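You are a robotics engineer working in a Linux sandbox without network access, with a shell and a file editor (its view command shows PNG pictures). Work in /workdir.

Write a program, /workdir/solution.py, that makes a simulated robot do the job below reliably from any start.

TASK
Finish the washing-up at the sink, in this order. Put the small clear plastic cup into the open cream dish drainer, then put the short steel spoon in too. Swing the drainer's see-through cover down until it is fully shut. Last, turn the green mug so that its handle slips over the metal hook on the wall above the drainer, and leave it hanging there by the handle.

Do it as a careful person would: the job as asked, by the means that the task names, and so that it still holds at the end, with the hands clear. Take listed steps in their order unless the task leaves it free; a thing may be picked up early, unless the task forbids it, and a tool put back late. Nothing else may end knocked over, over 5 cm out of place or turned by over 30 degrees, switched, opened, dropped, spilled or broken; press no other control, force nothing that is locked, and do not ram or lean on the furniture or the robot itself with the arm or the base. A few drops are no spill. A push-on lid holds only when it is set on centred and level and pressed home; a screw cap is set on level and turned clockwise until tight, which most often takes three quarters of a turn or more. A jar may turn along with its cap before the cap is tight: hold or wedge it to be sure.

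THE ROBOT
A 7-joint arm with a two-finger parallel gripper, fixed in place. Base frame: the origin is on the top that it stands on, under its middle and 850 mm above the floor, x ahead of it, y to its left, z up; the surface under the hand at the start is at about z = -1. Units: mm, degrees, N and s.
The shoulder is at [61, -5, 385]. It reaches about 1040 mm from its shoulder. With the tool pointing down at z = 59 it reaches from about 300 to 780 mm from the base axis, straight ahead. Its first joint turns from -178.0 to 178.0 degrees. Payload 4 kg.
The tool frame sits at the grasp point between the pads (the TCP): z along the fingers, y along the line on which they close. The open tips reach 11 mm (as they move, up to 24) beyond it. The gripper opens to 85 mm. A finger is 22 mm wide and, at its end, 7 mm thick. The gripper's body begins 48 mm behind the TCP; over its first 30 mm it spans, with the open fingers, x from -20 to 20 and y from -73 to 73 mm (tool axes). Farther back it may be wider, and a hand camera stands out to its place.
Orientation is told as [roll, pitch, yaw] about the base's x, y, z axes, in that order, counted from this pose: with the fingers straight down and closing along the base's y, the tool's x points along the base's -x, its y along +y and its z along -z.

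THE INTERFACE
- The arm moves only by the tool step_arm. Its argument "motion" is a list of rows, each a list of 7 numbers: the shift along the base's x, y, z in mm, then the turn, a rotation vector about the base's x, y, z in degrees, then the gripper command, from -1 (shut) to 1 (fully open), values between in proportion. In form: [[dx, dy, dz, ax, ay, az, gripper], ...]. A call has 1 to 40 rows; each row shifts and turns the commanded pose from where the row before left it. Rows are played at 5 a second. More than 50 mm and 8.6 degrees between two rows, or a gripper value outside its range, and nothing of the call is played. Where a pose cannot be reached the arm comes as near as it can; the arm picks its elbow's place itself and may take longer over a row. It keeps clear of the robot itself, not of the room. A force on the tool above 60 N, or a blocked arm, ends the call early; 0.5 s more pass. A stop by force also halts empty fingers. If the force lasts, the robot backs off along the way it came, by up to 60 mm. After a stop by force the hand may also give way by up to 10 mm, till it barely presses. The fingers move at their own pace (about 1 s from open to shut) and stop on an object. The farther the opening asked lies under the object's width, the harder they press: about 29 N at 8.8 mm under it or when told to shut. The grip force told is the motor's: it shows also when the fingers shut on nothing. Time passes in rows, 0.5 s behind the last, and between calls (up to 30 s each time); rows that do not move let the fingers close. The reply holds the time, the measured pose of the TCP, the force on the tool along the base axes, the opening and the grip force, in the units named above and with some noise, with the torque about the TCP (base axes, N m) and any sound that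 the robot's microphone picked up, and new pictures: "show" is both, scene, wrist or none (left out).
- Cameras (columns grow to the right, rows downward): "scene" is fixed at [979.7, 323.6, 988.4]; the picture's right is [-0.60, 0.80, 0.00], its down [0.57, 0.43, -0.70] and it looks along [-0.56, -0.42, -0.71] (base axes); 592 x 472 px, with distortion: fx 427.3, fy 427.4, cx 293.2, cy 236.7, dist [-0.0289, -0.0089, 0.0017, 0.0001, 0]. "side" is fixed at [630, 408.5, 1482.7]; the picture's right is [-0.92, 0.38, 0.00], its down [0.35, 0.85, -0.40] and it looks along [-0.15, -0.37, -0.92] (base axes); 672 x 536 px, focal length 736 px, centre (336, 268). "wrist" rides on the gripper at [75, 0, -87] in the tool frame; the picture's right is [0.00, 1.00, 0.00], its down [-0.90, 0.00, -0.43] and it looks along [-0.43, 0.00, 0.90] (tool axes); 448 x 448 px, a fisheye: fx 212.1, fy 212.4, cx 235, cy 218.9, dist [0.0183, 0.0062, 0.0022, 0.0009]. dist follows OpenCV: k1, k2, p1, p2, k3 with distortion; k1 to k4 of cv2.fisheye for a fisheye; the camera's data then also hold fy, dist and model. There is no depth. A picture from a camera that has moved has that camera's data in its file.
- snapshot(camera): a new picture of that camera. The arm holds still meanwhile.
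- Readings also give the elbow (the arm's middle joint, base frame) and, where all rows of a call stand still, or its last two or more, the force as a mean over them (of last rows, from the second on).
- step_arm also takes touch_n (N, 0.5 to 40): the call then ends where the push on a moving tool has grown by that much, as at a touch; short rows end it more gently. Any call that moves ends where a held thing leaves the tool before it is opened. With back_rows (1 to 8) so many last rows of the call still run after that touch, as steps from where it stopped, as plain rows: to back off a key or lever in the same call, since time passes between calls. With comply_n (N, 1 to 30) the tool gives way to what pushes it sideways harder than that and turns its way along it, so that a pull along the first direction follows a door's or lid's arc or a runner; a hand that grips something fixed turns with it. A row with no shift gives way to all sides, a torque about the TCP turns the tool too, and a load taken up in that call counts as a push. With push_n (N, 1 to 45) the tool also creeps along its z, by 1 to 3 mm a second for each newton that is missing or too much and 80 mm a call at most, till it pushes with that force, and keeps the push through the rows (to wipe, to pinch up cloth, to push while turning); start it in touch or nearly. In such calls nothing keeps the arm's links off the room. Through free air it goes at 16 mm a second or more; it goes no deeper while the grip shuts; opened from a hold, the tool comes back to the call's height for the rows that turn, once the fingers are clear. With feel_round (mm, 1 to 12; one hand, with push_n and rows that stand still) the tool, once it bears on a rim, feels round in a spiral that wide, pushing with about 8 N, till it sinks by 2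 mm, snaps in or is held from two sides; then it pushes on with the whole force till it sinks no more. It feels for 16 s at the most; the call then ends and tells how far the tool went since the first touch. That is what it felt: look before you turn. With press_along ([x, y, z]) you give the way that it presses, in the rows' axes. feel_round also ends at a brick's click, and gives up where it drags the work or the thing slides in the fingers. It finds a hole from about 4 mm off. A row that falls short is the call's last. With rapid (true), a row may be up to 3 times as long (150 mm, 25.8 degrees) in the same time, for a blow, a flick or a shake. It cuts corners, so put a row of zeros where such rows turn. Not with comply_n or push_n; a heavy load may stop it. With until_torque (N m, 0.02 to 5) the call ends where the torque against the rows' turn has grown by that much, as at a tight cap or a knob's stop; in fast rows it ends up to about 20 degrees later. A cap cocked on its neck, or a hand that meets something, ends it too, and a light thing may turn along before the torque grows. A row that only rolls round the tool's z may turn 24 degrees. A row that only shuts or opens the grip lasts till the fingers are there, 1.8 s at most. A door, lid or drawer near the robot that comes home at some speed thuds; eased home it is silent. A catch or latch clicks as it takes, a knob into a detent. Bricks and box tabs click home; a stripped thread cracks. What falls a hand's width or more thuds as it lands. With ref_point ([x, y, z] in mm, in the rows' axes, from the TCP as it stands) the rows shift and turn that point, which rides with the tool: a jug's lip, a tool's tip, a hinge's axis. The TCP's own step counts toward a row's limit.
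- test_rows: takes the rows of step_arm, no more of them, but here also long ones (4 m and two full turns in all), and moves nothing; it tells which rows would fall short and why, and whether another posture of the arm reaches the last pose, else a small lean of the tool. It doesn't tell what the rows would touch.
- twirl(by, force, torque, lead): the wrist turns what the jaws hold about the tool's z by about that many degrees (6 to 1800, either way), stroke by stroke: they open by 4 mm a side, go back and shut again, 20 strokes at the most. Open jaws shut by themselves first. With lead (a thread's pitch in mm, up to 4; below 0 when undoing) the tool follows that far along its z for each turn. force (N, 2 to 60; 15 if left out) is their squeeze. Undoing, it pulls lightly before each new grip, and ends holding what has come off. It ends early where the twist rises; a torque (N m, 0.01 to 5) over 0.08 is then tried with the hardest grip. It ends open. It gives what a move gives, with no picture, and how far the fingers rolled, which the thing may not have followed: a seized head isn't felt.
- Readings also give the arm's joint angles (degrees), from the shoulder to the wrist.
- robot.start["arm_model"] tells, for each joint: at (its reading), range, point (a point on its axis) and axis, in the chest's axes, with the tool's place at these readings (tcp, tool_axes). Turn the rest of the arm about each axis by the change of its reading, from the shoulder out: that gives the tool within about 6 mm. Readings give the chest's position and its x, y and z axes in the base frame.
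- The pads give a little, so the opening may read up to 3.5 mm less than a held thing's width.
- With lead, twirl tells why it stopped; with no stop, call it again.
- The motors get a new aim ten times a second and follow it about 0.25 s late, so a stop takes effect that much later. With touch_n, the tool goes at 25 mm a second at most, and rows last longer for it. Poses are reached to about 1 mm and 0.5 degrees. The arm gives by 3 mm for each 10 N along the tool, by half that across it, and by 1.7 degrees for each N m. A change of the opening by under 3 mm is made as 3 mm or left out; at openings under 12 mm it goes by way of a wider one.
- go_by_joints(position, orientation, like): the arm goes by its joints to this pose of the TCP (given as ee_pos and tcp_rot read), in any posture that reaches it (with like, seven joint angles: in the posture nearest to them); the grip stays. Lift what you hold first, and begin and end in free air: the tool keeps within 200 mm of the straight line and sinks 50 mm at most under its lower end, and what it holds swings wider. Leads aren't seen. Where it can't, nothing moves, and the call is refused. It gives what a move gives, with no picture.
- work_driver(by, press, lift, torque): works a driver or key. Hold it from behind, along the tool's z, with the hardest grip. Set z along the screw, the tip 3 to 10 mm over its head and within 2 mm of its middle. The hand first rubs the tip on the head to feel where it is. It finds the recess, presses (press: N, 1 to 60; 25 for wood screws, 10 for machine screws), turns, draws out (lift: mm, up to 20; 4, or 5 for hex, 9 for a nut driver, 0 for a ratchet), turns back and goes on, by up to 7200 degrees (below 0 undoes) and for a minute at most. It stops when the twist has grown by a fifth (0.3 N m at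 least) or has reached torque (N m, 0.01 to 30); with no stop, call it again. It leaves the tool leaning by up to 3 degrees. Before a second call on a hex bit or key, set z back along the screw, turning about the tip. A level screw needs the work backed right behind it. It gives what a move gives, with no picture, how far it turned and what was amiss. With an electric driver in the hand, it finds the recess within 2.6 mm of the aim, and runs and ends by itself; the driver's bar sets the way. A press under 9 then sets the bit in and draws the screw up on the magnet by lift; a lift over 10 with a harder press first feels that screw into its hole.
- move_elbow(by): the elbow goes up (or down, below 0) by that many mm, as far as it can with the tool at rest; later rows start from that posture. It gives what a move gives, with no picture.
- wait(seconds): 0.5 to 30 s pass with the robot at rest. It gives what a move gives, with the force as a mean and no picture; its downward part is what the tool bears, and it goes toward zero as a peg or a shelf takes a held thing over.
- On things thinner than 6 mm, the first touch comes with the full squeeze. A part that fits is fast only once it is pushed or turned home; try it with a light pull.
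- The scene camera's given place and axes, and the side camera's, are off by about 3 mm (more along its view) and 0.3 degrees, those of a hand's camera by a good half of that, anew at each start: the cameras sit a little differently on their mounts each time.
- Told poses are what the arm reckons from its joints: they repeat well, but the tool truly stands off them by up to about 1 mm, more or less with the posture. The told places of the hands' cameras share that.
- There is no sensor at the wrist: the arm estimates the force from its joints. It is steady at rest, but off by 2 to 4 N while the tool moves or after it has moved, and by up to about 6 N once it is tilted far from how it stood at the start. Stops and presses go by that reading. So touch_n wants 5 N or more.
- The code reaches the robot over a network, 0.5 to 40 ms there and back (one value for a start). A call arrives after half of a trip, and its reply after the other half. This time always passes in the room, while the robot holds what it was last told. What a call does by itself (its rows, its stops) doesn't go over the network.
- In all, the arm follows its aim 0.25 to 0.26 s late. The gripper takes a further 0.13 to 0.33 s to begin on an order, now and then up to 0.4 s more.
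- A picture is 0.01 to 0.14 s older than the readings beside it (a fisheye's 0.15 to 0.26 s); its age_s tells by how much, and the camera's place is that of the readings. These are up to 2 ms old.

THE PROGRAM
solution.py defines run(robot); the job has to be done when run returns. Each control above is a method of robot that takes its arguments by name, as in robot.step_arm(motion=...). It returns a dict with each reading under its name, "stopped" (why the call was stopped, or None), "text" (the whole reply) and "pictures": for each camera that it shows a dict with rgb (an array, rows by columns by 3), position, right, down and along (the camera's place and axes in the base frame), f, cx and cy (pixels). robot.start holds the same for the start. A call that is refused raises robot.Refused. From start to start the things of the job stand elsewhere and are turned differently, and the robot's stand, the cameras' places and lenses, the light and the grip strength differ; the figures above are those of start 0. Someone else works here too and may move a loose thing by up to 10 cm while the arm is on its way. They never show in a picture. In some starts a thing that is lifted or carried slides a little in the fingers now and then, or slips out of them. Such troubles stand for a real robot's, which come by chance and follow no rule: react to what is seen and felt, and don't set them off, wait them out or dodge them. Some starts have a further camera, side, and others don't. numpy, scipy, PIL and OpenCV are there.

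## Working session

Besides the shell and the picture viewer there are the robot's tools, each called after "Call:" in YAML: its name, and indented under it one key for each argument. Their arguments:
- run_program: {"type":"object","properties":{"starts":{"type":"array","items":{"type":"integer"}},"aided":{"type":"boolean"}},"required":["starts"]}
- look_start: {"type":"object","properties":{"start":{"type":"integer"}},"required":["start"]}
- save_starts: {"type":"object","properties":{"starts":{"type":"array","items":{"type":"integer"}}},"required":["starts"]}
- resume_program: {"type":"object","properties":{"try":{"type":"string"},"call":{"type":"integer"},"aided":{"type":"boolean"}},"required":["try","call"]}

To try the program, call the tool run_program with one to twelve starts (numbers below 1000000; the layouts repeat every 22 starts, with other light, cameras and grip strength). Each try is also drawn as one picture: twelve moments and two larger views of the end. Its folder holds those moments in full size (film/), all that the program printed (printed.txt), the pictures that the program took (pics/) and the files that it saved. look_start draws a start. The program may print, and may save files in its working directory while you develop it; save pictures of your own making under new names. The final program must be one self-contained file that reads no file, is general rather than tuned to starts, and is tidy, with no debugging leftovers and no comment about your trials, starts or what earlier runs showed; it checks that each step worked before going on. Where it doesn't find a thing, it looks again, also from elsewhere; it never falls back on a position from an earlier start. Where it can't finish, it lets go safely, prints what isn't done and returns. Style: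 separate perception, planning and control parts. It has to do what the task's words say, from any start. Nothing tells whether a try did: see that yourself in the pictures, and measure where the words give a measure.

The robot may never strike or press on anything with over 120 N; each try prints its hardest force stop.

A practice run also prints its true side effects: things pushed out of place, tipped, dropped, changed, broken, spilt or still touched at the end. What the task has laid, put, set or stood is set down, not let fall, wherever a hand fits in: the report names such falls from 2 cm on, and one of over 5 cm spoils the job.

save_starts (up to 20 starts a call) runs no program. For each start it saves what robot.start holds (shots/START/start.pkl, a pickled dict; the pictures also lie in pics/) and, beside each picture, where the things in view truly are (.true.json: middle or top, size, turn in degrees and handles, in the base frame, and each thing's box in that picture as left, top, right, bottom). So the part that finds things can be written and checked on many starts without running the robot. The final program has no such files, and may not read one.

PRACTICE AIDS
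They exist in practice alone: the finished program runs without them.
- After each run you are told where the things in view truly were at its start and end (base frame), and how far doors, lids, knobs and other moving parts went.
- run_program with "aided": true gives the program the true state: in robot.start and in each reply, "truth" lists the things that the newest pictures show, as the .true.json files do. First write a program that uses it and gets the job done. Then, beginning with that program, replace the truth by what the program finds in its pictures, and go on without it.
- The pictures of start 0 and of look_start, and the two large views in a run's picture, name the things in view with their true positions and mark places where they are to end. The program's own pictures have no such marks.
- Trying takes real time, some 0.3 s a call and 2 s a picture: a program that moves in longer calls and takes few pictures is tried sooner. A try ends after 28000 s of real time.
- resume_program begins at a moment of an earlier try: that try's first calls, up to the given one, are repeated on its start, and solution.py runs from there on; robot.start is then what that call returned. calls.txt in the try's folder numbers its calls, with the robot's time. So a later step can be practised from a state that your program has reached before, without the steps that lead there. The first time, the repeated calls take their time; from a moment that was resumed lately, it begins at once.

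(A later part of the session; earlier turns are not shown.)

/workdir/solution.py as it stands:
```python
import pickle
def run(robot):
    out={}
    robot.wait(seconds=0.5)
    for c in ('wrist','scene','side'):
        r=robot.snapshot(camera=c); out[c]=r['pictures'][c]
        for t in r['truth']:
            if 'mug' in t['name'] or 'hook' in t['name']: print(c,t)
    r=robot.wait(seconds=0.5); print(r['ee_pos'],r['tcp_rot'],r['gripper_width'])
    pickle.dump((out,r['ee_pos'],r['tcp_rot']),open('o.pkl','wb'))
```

```bash
cd /workdir && wc -l src/*.py && cat build.sh && cat src/0_common.py src/1_shapes.py
```

```text
  114 src/0_common.py
   31 src/1_shapes.py
  330 src/2_perception.py
  231 src/2b_things.py
  327 src/3_planning.py
  205 src/3b_plans.py
   99 src/4_control.py
  363 src/5_task.py
 1700 total
#!/bin/bash
# build.sh [extra files]: join the parts into solution.py
cd /workdir; python3 - "$@" <<'P'
import sys,glob
parts=[open(f).read().strip('\n') for f in sorted(glob.glob('src/*.py'))+sys.argv[1:]]
open('solution.py','w').write('\n\n\n'.join(parts)+'\n')
P
python3 -c "import solution"; wc -l solution.py
"""Washing-up at the sink: cup and spoon into the drainer, cover shut, mug onto its hook.

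Lengths are in mm, angles in degrees, forces in N. Poses are 4x4 matrices in the base frame.
The drainer's own frame lies on the counter under the middle of the cover's hinge:
x along the hinge (towards the ribs), y out of the drainer's front, z up.
"""
import contextlib
import itertools
from dataclasses import dataclass, replace

import cv2
import numpy as np
from scipy.spatial.transform import Rotation

# ======================================================================================
# Geometry
# ======================================================================================

X, Y, Z = np.eye(3)


class Trouble(Exception):
    """A step did not work out."""


class Impasse(Trouble):
    """A step found no way to go on."""


def unit(v):
    v = np.asarray(v, float)
    return v / np.linalg.norm(v, axis=-1, keepdims=True)


def heading(angle):
    """Level unit vector(s) at this angle from x."""
    a = np.radians(angle)
    return np.stack([np.cos(a), np.sin(a), np.zeros_like(a)], -1)


def bearing(v):
    return np.degrees(np.arctan2(v[1], v[0]))


def wrap(angle):
    return (angle + 180) % 360 - 180


def shift(*offset):
    pose = np.eye(4)
    pose[:3, 3] = np.hstack(offset)
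    return pose


def raised(pose, height):
    return shift(0, 0, height) @ pose


def backed(pose, length):
    return pose @ shift(0, 0, -length)


def turn(axis, angle, about=(0, 0, 0)):
    pose = np.eye(4)
    pose[:3, :3] = Rotation.from_rotvec(unit(axis) * angle, degrees=True).as_matrix()
    pose[:3, 3] = about - pose[:3, :3] @ about
    return pose


def frame(origin, z, x):
    """The pose at origin with this z axis and its x axis as near to x as can be."""
    z = unit(z)
    x = unit(x - z * np.dot(x, z))
    pose = shift(origin)
    pose[:3, :3] = np.column_stack([x, np.cross(z, x), z])
    return pose


def standing(x, y, z, yaw):
    return shift(x, y, z) @ turn(Z, yaw)


def invert(pose):
    return np.linalg.inv(pose)


def apply(pose, points):
    return np.asarray(points, float) @ pose[:3, :3].T + pose[:3, 3]


def difference(a, b):
    """Shift and rotation vector that take pose a to pose b."""
    return b[:3, 3] - a[:3, 3], Rotation.from_matrix(b[:3, :3] @ a[:3, :3].T).as_rotvec(degrees=True)


def distance(a, b):
    """How far two poses are apart, in mm and in degrees."""
    move, spin = difference(a, b)
    return np.linalg.norm(move), np.linalg.norm(spin)


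def subdivide(poses, step, angle):
    """The poses after the first, with so many more between them that no gap exceeds step or angle."""
    result = []
    for a, b in zip(poses, poses[1:]):
        move, spin = difference(a, b)
        count = max(1, int(np.ceil(max(np.linalg.norm(move) / step, np.linalg.norm(spin) / angle))))
        for part in np.arange(1, count + 1) / count:
            pose = shift(a[:3, 3] + part * move)
            pose[:3, :3] = Rotation.from_rotvec(part * spin, degrees=True).as_matrix() @ a[:3, :3]
            result.append(pose)
    return result


# ======================================================================================
# Shapes of the things and of the hand
# ======================================================================================

COUNTER_Z = 3.0
TUB_RIM_Z, TUB_FLOOR_Z = 127.0, 18.0
TUB_RIM = (198.0, -163.0, 223.0, 52.0)          # half width, back, front, corner radius
TUB_RIM_WIDTH = 14.5
RIBS_X, RIBS_Y, RIBS_Z = 0.5 + 33.7 * np.arange(5), (-90.0, 145.0), 51.0
HINGE = np.array([0.0, 0.0, 279.0])
COVER_OPEN = 112.0
COVER_PROFILE = [(0, 279), (120, 274), (175, 246), (208, 195), (212, 130)]      # (y, z) when shut
TAB = np.array([0.0, 222.0, 133.0])             # middle of the cover's white tab when shut
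TAB_SIZE = (100.0, 24.0, 5.0)

CUP_HEIGHT, CUP_TOP_R, CUP_FOOT_R = 81.0, 36.7, 24.5
MUG_HEIGHT, MUG_R, MUG_BODY_R = 78.0, 39.0, 37.0
MUG_HANDLE = [(40, 0, 66.5), (54, 0, 66), (63.5, 0, 60), (66.5, 0, 50), (65.5, 0, 30), (57.5, 0, 20), (40, 0, 13.5)]
HOOK_WIRE = [(0, 10.5, 553), (0, 10.5, 497), (0, 22, 485), (0, 33, 486), (0, 41.5, 495), (0, 42.5, 512)]
WALL_BEHIND_HINGE = 175.0

FINGER_REACH = 24.0                             # the shut fingers' tips beyond the TCP
FULL_OPENING = 85.0
CAMERA_IN_TOOL = frame((75, 0, -87), (-0.43, 0, 0.903), X)


def cover_pose(angle):
    """The motion, in the drainer's frame, that opens the shut cover by this angle."""
    return turn(X, angle, HINGE)
```

```bash
cd /workdir && cat src/2_perception.py
```

```text
# ======================================================================================
# Perception
# ======================================================================================

class View:
    """A picture with its camera, and the fields of edges and colours that things are told by."""

    def __init__(self, picture, balls=()):
        self.eye = np.array(picture["position"], float)
        self.axes = np.array([picture[name] for name in ("right", "down", "along")], float)
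        self.focal = np.float32([picture["f"], picture.get("fy", picture["f"])])
        self.middle = np.float32([picture["cx"], picture["cy"]])
        self.dist = np.float32(picture["dist"] if picture.get("dist") is not None else np.zeros(5))
        self.fisheye = picture.get("model") == "fisheye"
        self.drainer = None                     # the drainer's frame as this picture shows it, once that is known
        rgb = picture["rgb"].astype(np.float32)
        self.clear = self.clear_pixels(rgb.shape[:2], balls)
        self.colour = cv2.GaussianBlur(rgb, (0, 0), 0.8)
        self.light = np.log(self.colour.mean(2) + 8)
        self.green = self.greenness()
        sharp = self.edge_field()
        self.edges = [cv2.GaussianBlur(np.dstack([sharp, self.clear]), (0, 0), blur) for blur in (0.8, 2.2)]

    def clear_pixels(self, size, balls):
        """1 where the picture shows the room, 0 on the robot and outside the lens's circle."""
        clear = np.ones(size, np.float32)
        if self.fisheye:
            rows, columns = np.indices(size)
            clear *= np.hypot(columns - size[1] / 2, rows - size[0] / 2) < 0.52 * size[0]
        for *centre, radius in balls:
            ray = centre - self.eye
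            length = np.linalg.norm(ray)
            if length > 1.2 * radius and ray @ self.axes[2] > 0.2 * length:
                circle = heading(np.arange(0, 360, 22.5)) * radius / np.sqrt(1 - (radius / length) ** 2)
                corners = self.pixels(apply(frame(centre, ray, self.axes[0]), circle))
                cv2.fillConvexPoly(clear, np.round(corners).astype(np.int32), 0)
        return clear

    def greenness(self):
        """Near 1 on the mug's colour, whatever the camera's colour cast."""
        logs = np.log(self.colour + 8)
        logs -= np.median(logs[::4, ::4][self.clear[::4, ::4] > 0], axis=0)
        excess = logs[..., 1] - 0.75 * logs[..., 0] - 0.25 * logs[..., 2]
        return np.clip((excess - 0.14) / 0.12, 0, 1) * self.clear

    def edge_field(self):
        """Direction of the edge at each pixel as a doubled angle; near unit length where it stands out of the grain."""
        root = np.sqrt(self.colour + 4)
        red, green, blue = cv2.split(root)
        channels = cv2.merge([(red + green + blue) / 3, 0.5 * (red - green), 0.35 * (green - blue)])
        dx, dy = cv2.Scharr(channels, -1, 1, 0), cv2.Scharr(channels, -1, 0, 1)
        xx, yy, xy = (cv2.GaussianBlur((a * b).sum(2), (0, 0), 0.8) for a, b in ((dx, dx), (dy, dy), (dx, dy)))
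        grain = np.percentile((xx + yy)[::3, ::3][self.clear[::3, ::3] > 0], 25)
        shading = sum((cv2.GaussianBlur(slope, (0, 0), 3) ** 2).sum(2) for slope in (dx, dy))
        return np.dstack([yy - xx, -2 * xy]) * (self.clear / (xx + yy + 2 * shading + 0.8 * grain))[..., None]

    def pixels(self, points):
        """Column and row of each point."""
        return np.stack(self.lens(*np.moveaxis((points - self.eye) @ self.axes.T, -1, 0)), -1)

    def lens(self, x, y, z):
        """Column and row of points given in the camera's own axes."""
        k = self.dist
        if self.fisheye:
            spread = np.sqrt(x * x + y * y + 1e-9)
            angle = np.arctan2(spread, z)
            square = angle * angle
            scale = angle * (1 + square * (k[0] + square * (k[1] + square * (k[2] + square * k[3])))) / spread
            a, b = x * scale, y * scale
        else:
            depth = np.maximum(z, 1)
            a, b = np.clip(x / depth, -1.2, 1.2), np.clip(y / depth, -1.2, 1.2)
            square = a * a + b * b
            scale = 1 + square * (k[0] + square * (k[1] + square * k[4])) + 2 * (k[2] * b + k[3] * a)
            a, b = a * scale + k[3] * square, b * scale + k[2] * square
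        return self.focal[0] * a + self.middle[0], self.focal[1] * b + self.middle[1]

    def relative(self, poses):
        """Turns and shifts from the poses' frames into the camera's, and the camera's place in those frames."""
        offsets = poses[:, :3, 3] - self.eye
        eyes = -np.einsum("mij,mi->mj", poses[:, :3, :3], offsets)
        return np.float32(self.axes @ poses[:, :3, :3]), np.float32(offsets @ self.axes.T)[..., None], np.float32(eyes)

    def read(self, field, poses, points):
        """The field's values (poses, points) where a thing's points appear; 0 outside the picture."""
        turns, shifts, _ = self.relative(poses)
        return cv2.remap(field, *self.lens(*np.moveaxis(turns @ np.float32(points).T + shifts, 1, 0)), cv2.INTER_LINEAR)

    def probe(self, poses, outline, blurred=False):
        """For an outline's points at each pose: their weights, their weighted directions and the edge field there."""
        turns, shifts, eyes = self.relative(poses)
        points, tangents, weights = outline(eyes)
        points = turns @ np.swapaxes(points, -1, -2) + shifts
        ahead = points + turns @ np.swapaxes(tangents, -1, -2)
        (column, row), (next_column, next_row) = (self.lens(*np.moveaxis(p, 1, 0)) for p in (points, ahead))
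        dx, dy = next_column - column, next_row - row
        share = weights / (dx * dx + dy * dy + 1e-6)
        field = cv2.remap(self.edges[blurred], column, row, cv2.INTER_LINEAR)
        return weights, share * (dx * dx - dy * dy), share * 2 * dx * dy, field

    def support(self, poses, outline, blurred=False):
        """How well the picture's edges run along an outline at each of the poses, from -1 to 1."""
        weights, cosines, sines, field = self.probe(poses, outline, blurred)
        total = weights.sum(-1)
        agreement = (cosines * field[..., 0] + sines * field[..., 1]).sum(-1)
        mean = (weights[..., None] * field).sum(-2)
        streaks = (cosines.sum(-1) * mean[:, 0] + sines.sum(-1) * mean[:, 1]) / total
        return (agreement - 0.5 * streaks) / np.maximum(mean[:, 2], 0.7 * total)

    def patchiness(self, pose, outline):
        """How much the support differs between the stretches of an outline: chance matches rest on a few of them."""
        weights, cosines, sines, field = self.probe(pose[None], outline)
        stretch = np.arange(weights.size) * 12 // weights.size
        parts = cosines * field[..., 0] + sines * field[..., 1], weights * field[..., 2], weights
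        agreement, clear, total = (np.bincount(stretch, part.ravel()) for part in parts)
        return np.sqrt(np.cov(agreement / np.maximum(clear, total / 2 + 1e-6), aweights=total, bias=True))


# An outline is a function of the camera's places (m, 3) in the thing's frame that gives
# points (m, k, 3), their tangents (m, k, 3) and their weights (m, k); m may be left out.

def ring(radius, height, count, weight=1.0):
    angles = np.arange(count) * 360 / count
    return radius * heading(angles) + height * Z, heading(angles + 90), np.full(count, weight)


def stroke(corners, step, weight=1.0):
    """Evenly spread points along a line through these corners."""
    corners = np.array(corners, float)
    run = np.r_[0, np.cumsum(np.linalg.norm(np.diff(corners, axis=0), axis=1))]
    marks = np.linspace(0, run[-1], max(1, round(run[-1] / step)) + 1)
    ends = np.stack([np.interp(marks, run, axis) for axis in corners.T], -1)
    return (ends[1:] + ends[:-1]) / 2, unit(np.diff(ends, axis=0)), np.full(len(ends) - 1, weight)


def rectangle(middle, first, second):
    return [middle + a * first / 2 + b * second / 2 for a, b in ((1, 1), (-1, 1), (-1, -1), (1, -1), (1, 1))]


def rim_line(inset):
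    half, back, front, radius = TUB_RIM
    centres = [(half - radius, front - radius), (radius - half, front - radius),
               (radius - half, back + radius), (half - radius, back + radius)]
    line = [(*centre, TUB_RIM_Z) + (radius - inset) * heading(90 * quarter + angle)
            for quarter, centre in enumerate(centres) for angle in range(0, 91, 15)]
    return line + line[:1]


def flanks(eyes, foot, top, height, weight, count=6):
    """The two lines along which a cone is seen edge-on."""
    aside = np.hypot(eyes[:, 0], eyes[:, 1]) + 1e-6
    graze = (foot + (top - foot) * eyes[:, 2] / height) / aside
    sides = heading(bearing(eyes.T)[:, None] + np.outer(np.degrees(np.arccos(np.clip(graze, -1, 1))), np.float32([1, -1])))
    runs = np.repeat((top - foot) * sides + np.float32(height * Z), count, 1)
    parts = np.tile(np.linspace(0.2, 0.8, count, dtype=np.float32), 2)[:, None]
    slant = np.minimum(1.5 * aside / np.hypot(aside, eyes[:, 2] - height / 2), 1)
    weights = np.repeat((weight * slant * (np.abs(graze) < 0.95))[:, None], 2 * count, 1)
    return np.repeat(foot * sides, count, 1) + parts * runs, runs / height, weights


def tube(eyes, line, radius):
    """The two edges of a round rod along a line."""
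    middle, along, weights = line
    across = np.cross(along, unit(eyes[:, None] - middle))
    slant = np.linalg.norm(across, axis=-1) + 1e-6
    return [(middle + side * across / slant[..., None], along, weights * slant ** 2) for side in (-radius, radius)]


def joined(eyes, *lines):
    points, tangents, weights = zip(*lines)
    return [np.concatenate([np.broadcast_to(np.float32(part), (len(eyes),) + part.shape[-rank:]) for part in parts], 1)
            for parts, rank in ((points, 2), (tangents, 2), (weights, 1))]


def fixed(*lines):
    """The outline of lines that look the same from everywhere."""
    arrays = [np.float32(np.concatenate(parts)) for parts in zip(*lines)]
    return lambda eyes: arrays


def foreshortened(eyes, line):
    """A ring that counts for less the more it is seen edge-on, as its halves then fall together."""
    points, tangents, weights = line
    facing = np.abs(unit(eyes - points.mean(0))[:, 2:])
    return points, tangents, weights * np.clip(0.35 + facing, 0, 1)


def cup_outline(eyes):
    rings = ring(CUP_TOP_R, CUP_HEIGHT - 1, 36), ring(CUP_FOOT_R, 1, 20, 0.8)
    return joined(eyes, *(foreshortened(eyes, line) for line in rings),
                  flanks(eyes, CUP_FOOT_R, CUP_TOP_R - 1.2, CUP_HEIGHT, 1.0))


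def behind_mug(points, eyes):
    """Whether the mug's body hides these points."""
    rays = eyes[:, None] - points
    level = (rays[..., :2] ** 2).sum(-1) + 1e-6
    middle = -(points[..., :2] * rays[..., :2]).sum(-1) / level
    half = np.sqrt(np.maximum(middle ** 2 - ((points[..., :2] ** 2).sum(-1) - MUG_BODY_R ** 2) / level, 0))
    ends = np.sort([(z - points[..., 2]) / (rays[..., 2] + 1e-6) for z in (0, MUG_HEIGHT)], axis=0)
    return np.maximum(np.maximum(middle - half, ends[0]), 0.01) < np.minimum(middle + half, ends[1])


def mug_outline(eyes):
    floor, floor_along, floor_weights = ring(MUG_BODY_R - 2, 5, 24, 0.5)
    rays = eyes[:, None] - floor
    mouth = floor + rays * ((MUG_HEIGHT - 5) / np.maximum(rays[..., 2:], 1))
    foot, foot_along, foot_weights = ring(MUG_BODY_R, 2, 24, 0.5)
    handle, along, weights = stroke(MUG_HANDLE, 6)
    return joined(eyes, ring(MUG_R, MUG_HEIGHT, 40), flanks(eyes, MUG_BODY_R, MUG_BODY_R, MUG_HEIGHT, 0.5),
                  (floor, floor_along, floor_weights * (np.hypot(mouth[..., 0], mouth[..., 1]) < MUG_R - 4)),
                  (foot, foot_along, foot_weights * ~behind_mug(1.04 * foot, eyes)),
                  *tube(eyes, (handle, along, weights * ~behind_mug(handle, eyes)), 3.5))


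def hook_outline(eyes):
    return joined(eyes, *tube(eyes, stroke(HOOK_WIRE, 5), 1.2), stroke(rectangle((0, 2, 561.5), 71 * X, 74.5 * Z), 7),
                  stroke(rectangle((0, 7, 558), 27 * X, 27 * Z), 6))


SPOON_OUTLINE = fixed(stroke([(15, 6, 9), (-63, 7.5, 3), (-63, -7.5, 3), (15, -6, 9)], 5),
                      stroke((41.5, 0, 11) + heading(np.linspace(-160, 160, 25)) * (27.5, 20, 0), 5))
RIM_OUTLINE = fixed(stroke(rim_line(TUB_RIM_WIDTH / 2), 36))
DRAINER_OUTLINE = fixed(stroke(rim_line(0), 18), stroke(rim_line(TUB_RIM_WIDTH), 18),
                        *(stroke([(x, y, RIBS_Z) for y in RIBS_Y], 24, 1.5) for x in RIBS_X))
COVER_OUTLINE = fixed(stroke(rectangle(TAB, TAB_SIZE[0] * X, TAB_SIZE[1] * Y), 6),
                      *(stroke([(x, 0, 140), (x, 0, 240)], 12) for x in (-183, 183)))
TAB_EDGE = fixed(*(stroke([TAB + (x, y, 2.5) for x in (-44, 44)], 8) for y in (10, 14)))
BESIDE_TAB_EDGE = fixed(*(stroke([TAB + (x, y, 2.5) for x in ends], 8) for *ends, y in ((-44, 44, 3), (-100, -56, 12), (56, 100, 12))))


def nudges(steps):
    """Poses from rows of shifts and rotation vectors."""
    poses = np.tile(np.eye(4), (len(steps), 1, 1))
    poses[:, :3, 3] = steps[:, :3]
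    poses[:, :3, :3] = Rotation.from_rotvec(steps[:, 3:], degrees=True).as_matrix()
    return poses


def lattice(xs, ys, zs=(0,), yaws=(0,)):
    """Level poses for all combinations of these values."""
    return nudges(np.stack([a.ravel() for a in np.meshgrid(xs, ys, zs, 0.0, 0.0, yaws)], 1))


def backing(views, outline, blurred=False):
    """A score for poses: the outline's mean support in these views."""
    def score(poses):
        batches = np.array_split(poses, 1 + len(poses) // 4000)
        return np.mean([np.concatenate([view.support(batch, outline, blurred) for batch in batches]) for view in views], 0)
    return score


def peaks(poses, scores, count, apart):
    """The best poses that differ from one another in place or heading."""
    scores, found = scores.copy(), []
    while len(found) < count and np.isfinite(scores).any():
        found.append(poses[scores.argmax()])
        near = np.linalg.norm(poses[:, :3, 3] - found[-1][:3, 3], axis=1) < apart
        scores[near & (poses[:, :3, 0] @ found[-1][:3, 0] > 0.8)] = -np.inf
    return found


def climb(score, pose, spread, pivot=None, caution=0.0, rounds=7, count=56):
    """The best-scoring pose near this one, and its score.

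    spread tells how far it may well be off along and about the pivot's axes; caution prices going that far.
    """
    random = np.random.default_rng(0)
    pivot = pose if pivot is None else pivot
    rest = invert(pivot) @ pose
    mean, scatter = np.zeros(6), np.eye(6)
    for _ in range(rounds):
        steps = (mean + random.normal(size=(count, 6)) @ np.linalg.cholesky(scatter).T) * np.greater(spread, 0)
        worth = score(pivot @ nudges(steps * spread) @ rest) - caution * (steps ** 2).sum(1)
        best = steps[np.argsort(-worth)[:count // 7]]
        mean, scatter = best.mean(0), 0.75 * np.cov(best.T) + 0.25 * scatter + 1e-6 * np.eye(6)
    found = pivot @ nudges(mean[None] * spread) @ rest
    return found[0], float(score(found)[0])


def best_fit(fits):
    return max(fits, key=lambda fit: fit[1], default=(None, -1.0))


def search(views, outline, poses, spread, count=4):
    """The outline's best fit at or near any of these poses, and its score."""
    starts = peaks(poses, backing(views, outline, True)(poses), count, 25)
    return best_fit(climb(backing(views, outline), start, spread) for start in starts)


def find_drainer(view):
    """The drainer's frame, anywhere within the arm's reach, and its score."""
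    middles = lattice(np.arange(-300, 900, 14), np.arange(-800, 800, 14), yaws=range(0, 90, 5))
    middles = middles[np.abs(np.linalg.norm(middles[:, :2, 3], axis=1) - 550) < 300]
    hinge = shift(0, -(TUB_RIM[1] + TUB_RIM[2]) / 2, 0)
    starts = peaks(middles, backing([view], RIM_OUTLINE, True)(middles @ hinge), 4, 40)
    rough = [climb(backing([view], DRAINER_OUTLINE, True), start @ turn(Z, quarter) @ hinge, (8, 8, 0, 0, 0, 2.5), rounds=5)
             for start in starts for quarter in (0, 90, 180, 270)]
    return search([view], DRAINER_OUTLINE, np.array([pose for pose, _ in rough]), (4, 4, 0, 0, 0, 1), 6)


def find_open_cover(view, drainer):
    """The angle at which the cover's tab shows as a bright plate, and its score."""
    angles = np.arange(20, 126, 0.5)
    poses = np.array([drainer @ cover_pose(angle) for angle in angles])
    patches = [((-40, 0, 40), (-5, 5)), ((-66, -62), (-5, 0, 5)), ((62, 66), (-5, 0, 5)),
               ((-40, 0, 40), (-24, -20)), ((-40, 0, 40), (20, 24))]
    plate, *around = (view.read(view.light, poses, TAB + lattice(*patch)[:, :3, 3]).mean(1) for patch in patches)
    scores = view.support(poses, COVER_OUTLINE) + np.clip(plate - np.max(around, 0), -0.3, 0.3)
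    return angles[scores.argmax()], scores.max()


def find_low_cover(view, drainer):
    """The angle of a shut or nearly shut cover whose tab is seen from above, and its score."""
    angles = np.arange(-1, 20, 0.2)
    poses = np.array([drainer @ cover_pose(angle) for angle in angles])
    scores = view.support(poses, TAB_EDGE) - view.support(poses, BESIDE_TAB_EDGE)
    return angles[scores.argmax()], scores.max()


def find_hook(view, drainer):
    """The hook's frame, anywhere on the wall above the drainer, and its score."""
    wall = drainer @ shift(0, -WALL_BEHIND_HINGE, 0)
    return search([view], hook_outline, wall @ lattice(np.arange(-260, 260, 4), 0, np.arange(-120, 120, 4)), (3, 0, 3, 0, 0, 0))


def refine_hook(views, hook):
    """The hook's frame from close views on it, and its score."""
    steps = np.arange(-30, 31, 3)
    return search(views, hook_outline, hook @ lattice(steps, steps, steps), (2, 2, 2, 0, 0, 0))
```

```bash
cd /workdir && cat src/2b_things.py
```

```text
@dataclass
class Kind:
    """How a loose thing looks and lies. A rest is its pose in a level frame, with the headings worth trying."""

    outline: object
    rests: dict
    core: np.ndarray
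    green: bool
    sure: float


@dataclass
class Thing:
    """A loose thing as it was found: its place is a level frame on the surface under it."""

    name: str
    rest: str
    place: np.ndarray
    score: float

    @property
    def lie(self):
        return KINDS[self.name].rests[self.rest][0]

    @property
    def pose(self):
        return self.place @ self.lie


def on_its_side(foot, top, height, roll=0.0):
    """A vessel lying with its mouth towards x."""
    taper = np.degrees(np.arctan2(top - foot, height))
    return shift(-height / 2, 0, 0) @ turn(Y, 90 - taper) @ shift(-foot, 0, 0) @ turn(Z, roll)


def on_its_head(height):
    return turn(X, 180, height / 2 * Z)


KINDS = {
    "cup": Kind(cup_outline, {"upright": (np.eye(4), [0]), "inverted": (on_its_head(CUP_HEIGHT), [0]),
                              "lying": (on_its_side(CUP_FOOT_R, CUP_TOP_R + 1, CUP_HEIGHT), range(0, 360, 12))},
                np.vstack([ring(18, 30, 4)[0], ring(31, 68, 8)[0]]), False, 0.27),
    "spoon": Kind(SPOON_OUTLINE, {"upright": (np.eye(4), range(0, 360, 8))},
                  np.array([(x, 0, 8) for x in (-40, 0, 40)]), False, 0.31),
    "mug": Kind(mug_outline, {"upright": (np.eye(4), range(0, 360, 8)), "inverted": (on_its_head(MUG_HEIGHT), range(0, 360, 8)),
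                              "lying left": (on_its_side(MUG_BODY_R, MUG_R + 2, MUG_HEIGHT, 58), range(0, 360, 8)),
                              "lying right": (on_its_side(MUG_BODY_R, MUG_R + 2, MUG_HEIGHT, -58), range(0, 360, 8))},
                ring(31, 68, 12)[0], True, 0.5),
}
HAND_CAMERA_RANGE = 240.0


def in_tub(spots):
    """Whether spots in the drainer's frame lie within the rim."""
    half, back, front, _ = TUB_RIM
    return (np.abs(spots[..., 0]) < half) & (spots[..., 1] > back) & (spots[..., 1] < front)


def off_wall(spots):
    """How far spots in the drainer's frame lie outside the tub's wall at their height; below 0 they are inside."""
    half, back, front, _ = TUB_RIM
    inset = np.interp(spots[..., 2], (0, TUB_RIM_Z), (32, 16))
    return np.maximum.reduce([np.abs(spots[..., 0]) - half, back - spots[..., 1], spots[..., 1] - front]) + inset


def open_spots(drainer, view, step):
    """Level frames on the counter, the tub's floor and its ribs on which the camera has a good view."""
    frames = lattice(np.arange(-330, 420, step), np.arange(-150, 410, step))
    x, y = frames[:, :2, 3].T
    inside = (np.abs(x) < 150) & (y > -105) & (y < 175)
    frames[:, 2, 3] = np.where(inside, np.where(x < RIBS_X[0] - 12, TUB_FLOOR_Z, RIBS_Z), COUNTER_Z)
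    eye, tops = apply(invert(drainer), view.eye), frames[:, :3, 3] + 15 * Z
    at_rim = tops + (eye - tops) * (TUB_RIM_Z - tops[:, 2:]) / (eye[2] - tops[:, 2:])
    beside = (np.abs(x) > 185) | (y > 205)
    near = np.hypot(x - eye[0], y - eye[1]) < (HAND_CAMERA_RANGE if view.fisheye else np.inf)
    return drainer @ frames[near & np.where(in_tub(at_rim), inside, beside)]


def has_room(drainer, poses, kind, others):
    """Whether a thing at each of these poses would be clear of the tub's wall and of the other vessels."""
    points = kind.core @ poses[:, :3, :3].transpose(0, 2, 1) + poses[:, None, :3, 3]
    sides = off_wall(apply(invert(drainer), points))
    free = (sides > 0).all(1) | (sides < 0).all(1)
    for other in others:
        free &= np.linalg.norm((points - apply(other.pose, 40 * Z))[..., :2], axis=-1).min(1) > 22
        free &= np.linalg.norm((points.mean(1) - apply(other.pose, 40 * Z))[:, :2], axis=-1) > 38
    return free


def handle_contrast(view, poses):
    """How much greener the picture is along the mug's handle than to both sides of it."""
    line = stroke([(45, 0, 66.5)] + MUG_HANDLE[1:-1], 5)[0]
    on, left, right = (view.read(view.green, poses, line + side * Y) for side in (0, -11, 11))
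    return (on - np.maximum(left, right)).clip(0).mean(1)


def likeness(views, kind, blurred=False):
    """A score for poses of a thing, from its outline and its colour."""
    edges = backing(views, kind.outline, blurred)

    def colour(view, poses):
        green = view.read(view.green, poses, kind.core).mean(1)
        return 0.15 * green + 0.25 * handle_contrast(view, poses) if kind.green else -0.4 * green
    return lambda poses: edges(poses) + np.mean([colour(view, poses) for view in views], 0)


def fit_thing(views, thing, caution=0.0, swivel=3.0):
    """The thing at the nearby place that fits the views best."""
    kind = KINDS[thing.name]
    spread = (3, 3, 0, 0, 0, swivel * (len(kind.rests[thing.rest][1]) > 1))
    pose, score = climb(likeness(views, kind), thing.pose, spread, thing.place, caution)
    return replace(thing, place=pose @ invert(thing.lie), score=score)


def candidates(view, drainer, name, rest, others=()):
    """The few places in this view that look most like the thing in this rest."""
    kind = KINDS[name]
    lie, yaws = kind.rests[rest]
    spots = open_spots(drainer, view, 5)
    clear, green = (view.read(field, spots @ lie, kind.core).mean(1) for field in (view.clear, view.green))
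    places = (spots[(clear > 0.7) & ((green > 0.3) == kind.green), None] @ lattice(0, 0, yaws=yaws)).reshape(-1, 4, 4)
    parts = np.array_split(places, 1 + len(places) // 30000)
    parts = [part for part in (part[has_room(drainer, part @ lie, kind, others)] for part in parts) if len(part)]
    if not parts:
        return []
    places, scores = np.concatenate(parts), np.concatenate([likeness([view], kind, True)(part @ lie) for part in parts])
    return [Thing(name, rest, place, 0.0) for place in peaks(places, scores - rib_handicap(places), 6, 20)]


def rib_handicap(places):
    """The ribs' many edges flatter any outline that is laid on them."""
    return 0.1 * (places[..., 2, 3] > (TUB_FLOOR_Z + RIBS_Z) / 2)


def trust(views, thing):
    """A fitted thing's score, less what chance may have lent it."""
    patchiness = np.mean([view.patchiness(thing.pose, KINDS[thing.name].outline) for view in views])
    return thing.score - 0.55 * patchiness - rib_handicap(thing.place) - 0.07 * (thing.rest != "upright")


def find_thing(views, drainer, name, rests, lenience=1.0, others=()):
    """The best match for a thing in one of these rests, away from the others; None if that is not good enough."""
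    finds = [fit_thing(views, thing) for view in views for rest in rests
             for thing in candidates(view, drainer, name, rest, others)]
    thing, score = best_fit((thing, trust(views, thing)) for thing in finds)
    return replace(thing, score=score) if score > lenience * KINDS[name].sure else None


def track_thing(view, thing, reach):
    """The thing if it still is within reach of its place and turned much as it was, else None."""
    kind, steps = KINDS[thing.name], np.arange(-reach, reach + 1, 3)
    places = thing.place @ lattice(steps, steps)
    starts = peaks(places, likeness([view], kind, True)(places @ thing.lie), 3, 6)
    found = max((fit_thing([view], replace(thing, place=place), 0.003, 1.2) for place in starts), key=lambda fit: fit.score)
    return found if found.score > kind.sure else None


def find_mug_grip(view, tool, grip):
    """The tool's pose in the frame of the mug that it holds, or None if the mug is not seen in the hand."""
    kind, mug = KINDS["mug"], tool @ invert(grip)
    rough = [climb(likeness([view], kind, True), tool @ turn(Y, pivot) @ invert(grip), (3, 2, 3, 3, 5, 4), tool, 0.004)[0]
             for pivot in (-14, 0, 14)]
    fits = [climb(likeness([view], kind), start, (2, 2, 2, 3, 3, 3), tool, 0.002, 10, 112) for start in [mug] + rough]
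    pose, score = best_fit((pose, score - 0.003 * distance(pose, mug)[1]) for pose, score in fits)
    return invert(pose) @ tool if score > 0.35 else None


def mug_hangs(view, hook):
    """Whether the mug's green fills the room just under the hook."""
    steps = (-15, 0, 15)
    return view.read(view.green, hook[None], lattice(steps, 40, np.add(steps, 441))[:, :3, 3]).mean() > 0.4


class Room:
    """What is known of the drainer, its cover, the hook and the loose things."""

    def __init__(self):
        self.drainer = self.hook = self.cover_angle = None
        self.sightings = []
        self.things = {}
        self.doubts = []

    def take_overview(self, views):
        """Learns what it can from one view of each camera; the hand's camera tells the drainer's place best."""
        fits = [(view, *find_drainer(view)) for view in sorted(views, key=lambda view: not view.fisheye)]
        seen = [(view, drainer) for view, drainer, score in fits if score > 0.45]
        if seen and self.drainer is None:
            self.drainer = seen[0][1]
            self.sightings = [self.drainer]
        seen = [(view, drainer, self.drainer @ invert(drainer)) for view, drainer in seen if not view.fisheye]
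        angle, score = best_fit(find_open_cover(view, drainer) for view, drainer, _ in seen)
        self.cover_angle = angle if score > 0.62 else None
        for view, drainer, mend in seen:
            hook, score = find_hook(view, drainer)
            if score > 0.3 and self.hook is None:
                self.hook = mend @ hook
        for name in [name for name in ("mug", "cup") if name not in self.things]:
            finds = [(find_thing([view], drainer, name, ["upright"], 0.6, self.vessels(name)), mend)
                     for view, drainer, mend in seen]
            finds = [replace(thing, place=mend @ thing.place) for thing, mend in finds if thing]
            if finds:
                self.things[name] = max(finds, key=lambda thing: thing.score)

    def vessels(self, but):
        return [thing for name, thing in self.things.items() if name not in (but, "spoon")]

    def find(self, views, name, rests, lenience=1.0):
        """Looks for a thing in close views, apart from the vessels about and from finds that came to nothing."""
        mug = name != "mug" and find_thing(views[-1:], self.drainer, "mug", ["upright"])
        if mug:
            self.things["mug"] = mug
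        return find_thing(views, self.drainer, name, rests, lenience, self.vessels(name) + self.doubts)

    def watch_drainer(self, view):
        """The drainer's frame as this view shows it. Each view of all of it goes into the mean that is kept."""
        pose, score = climb(backing([view], DRAINER_OUTLINE), self.drainer, (3, 3, 0, 0, 0, 0.8))
        if score < 0.48:
            pose, score = find_drainer(view)
        if score < 0.48:
            return self.drainer
        self.sightings = [pose] + [earlier for earlier in self.sightings[:3] if distance(earlier, pose)[0] < 18]
        mean = np.mean(self.sightings, 0)
        self.drainer = frame(mean[:3, 3], Z, mean[:3, 0])
        return pose

    def spot(self, thing):
        """Where a thing is in the drainer's frame."""
        return apply(invert(self.drainer), thing.place[:3, 3])
```

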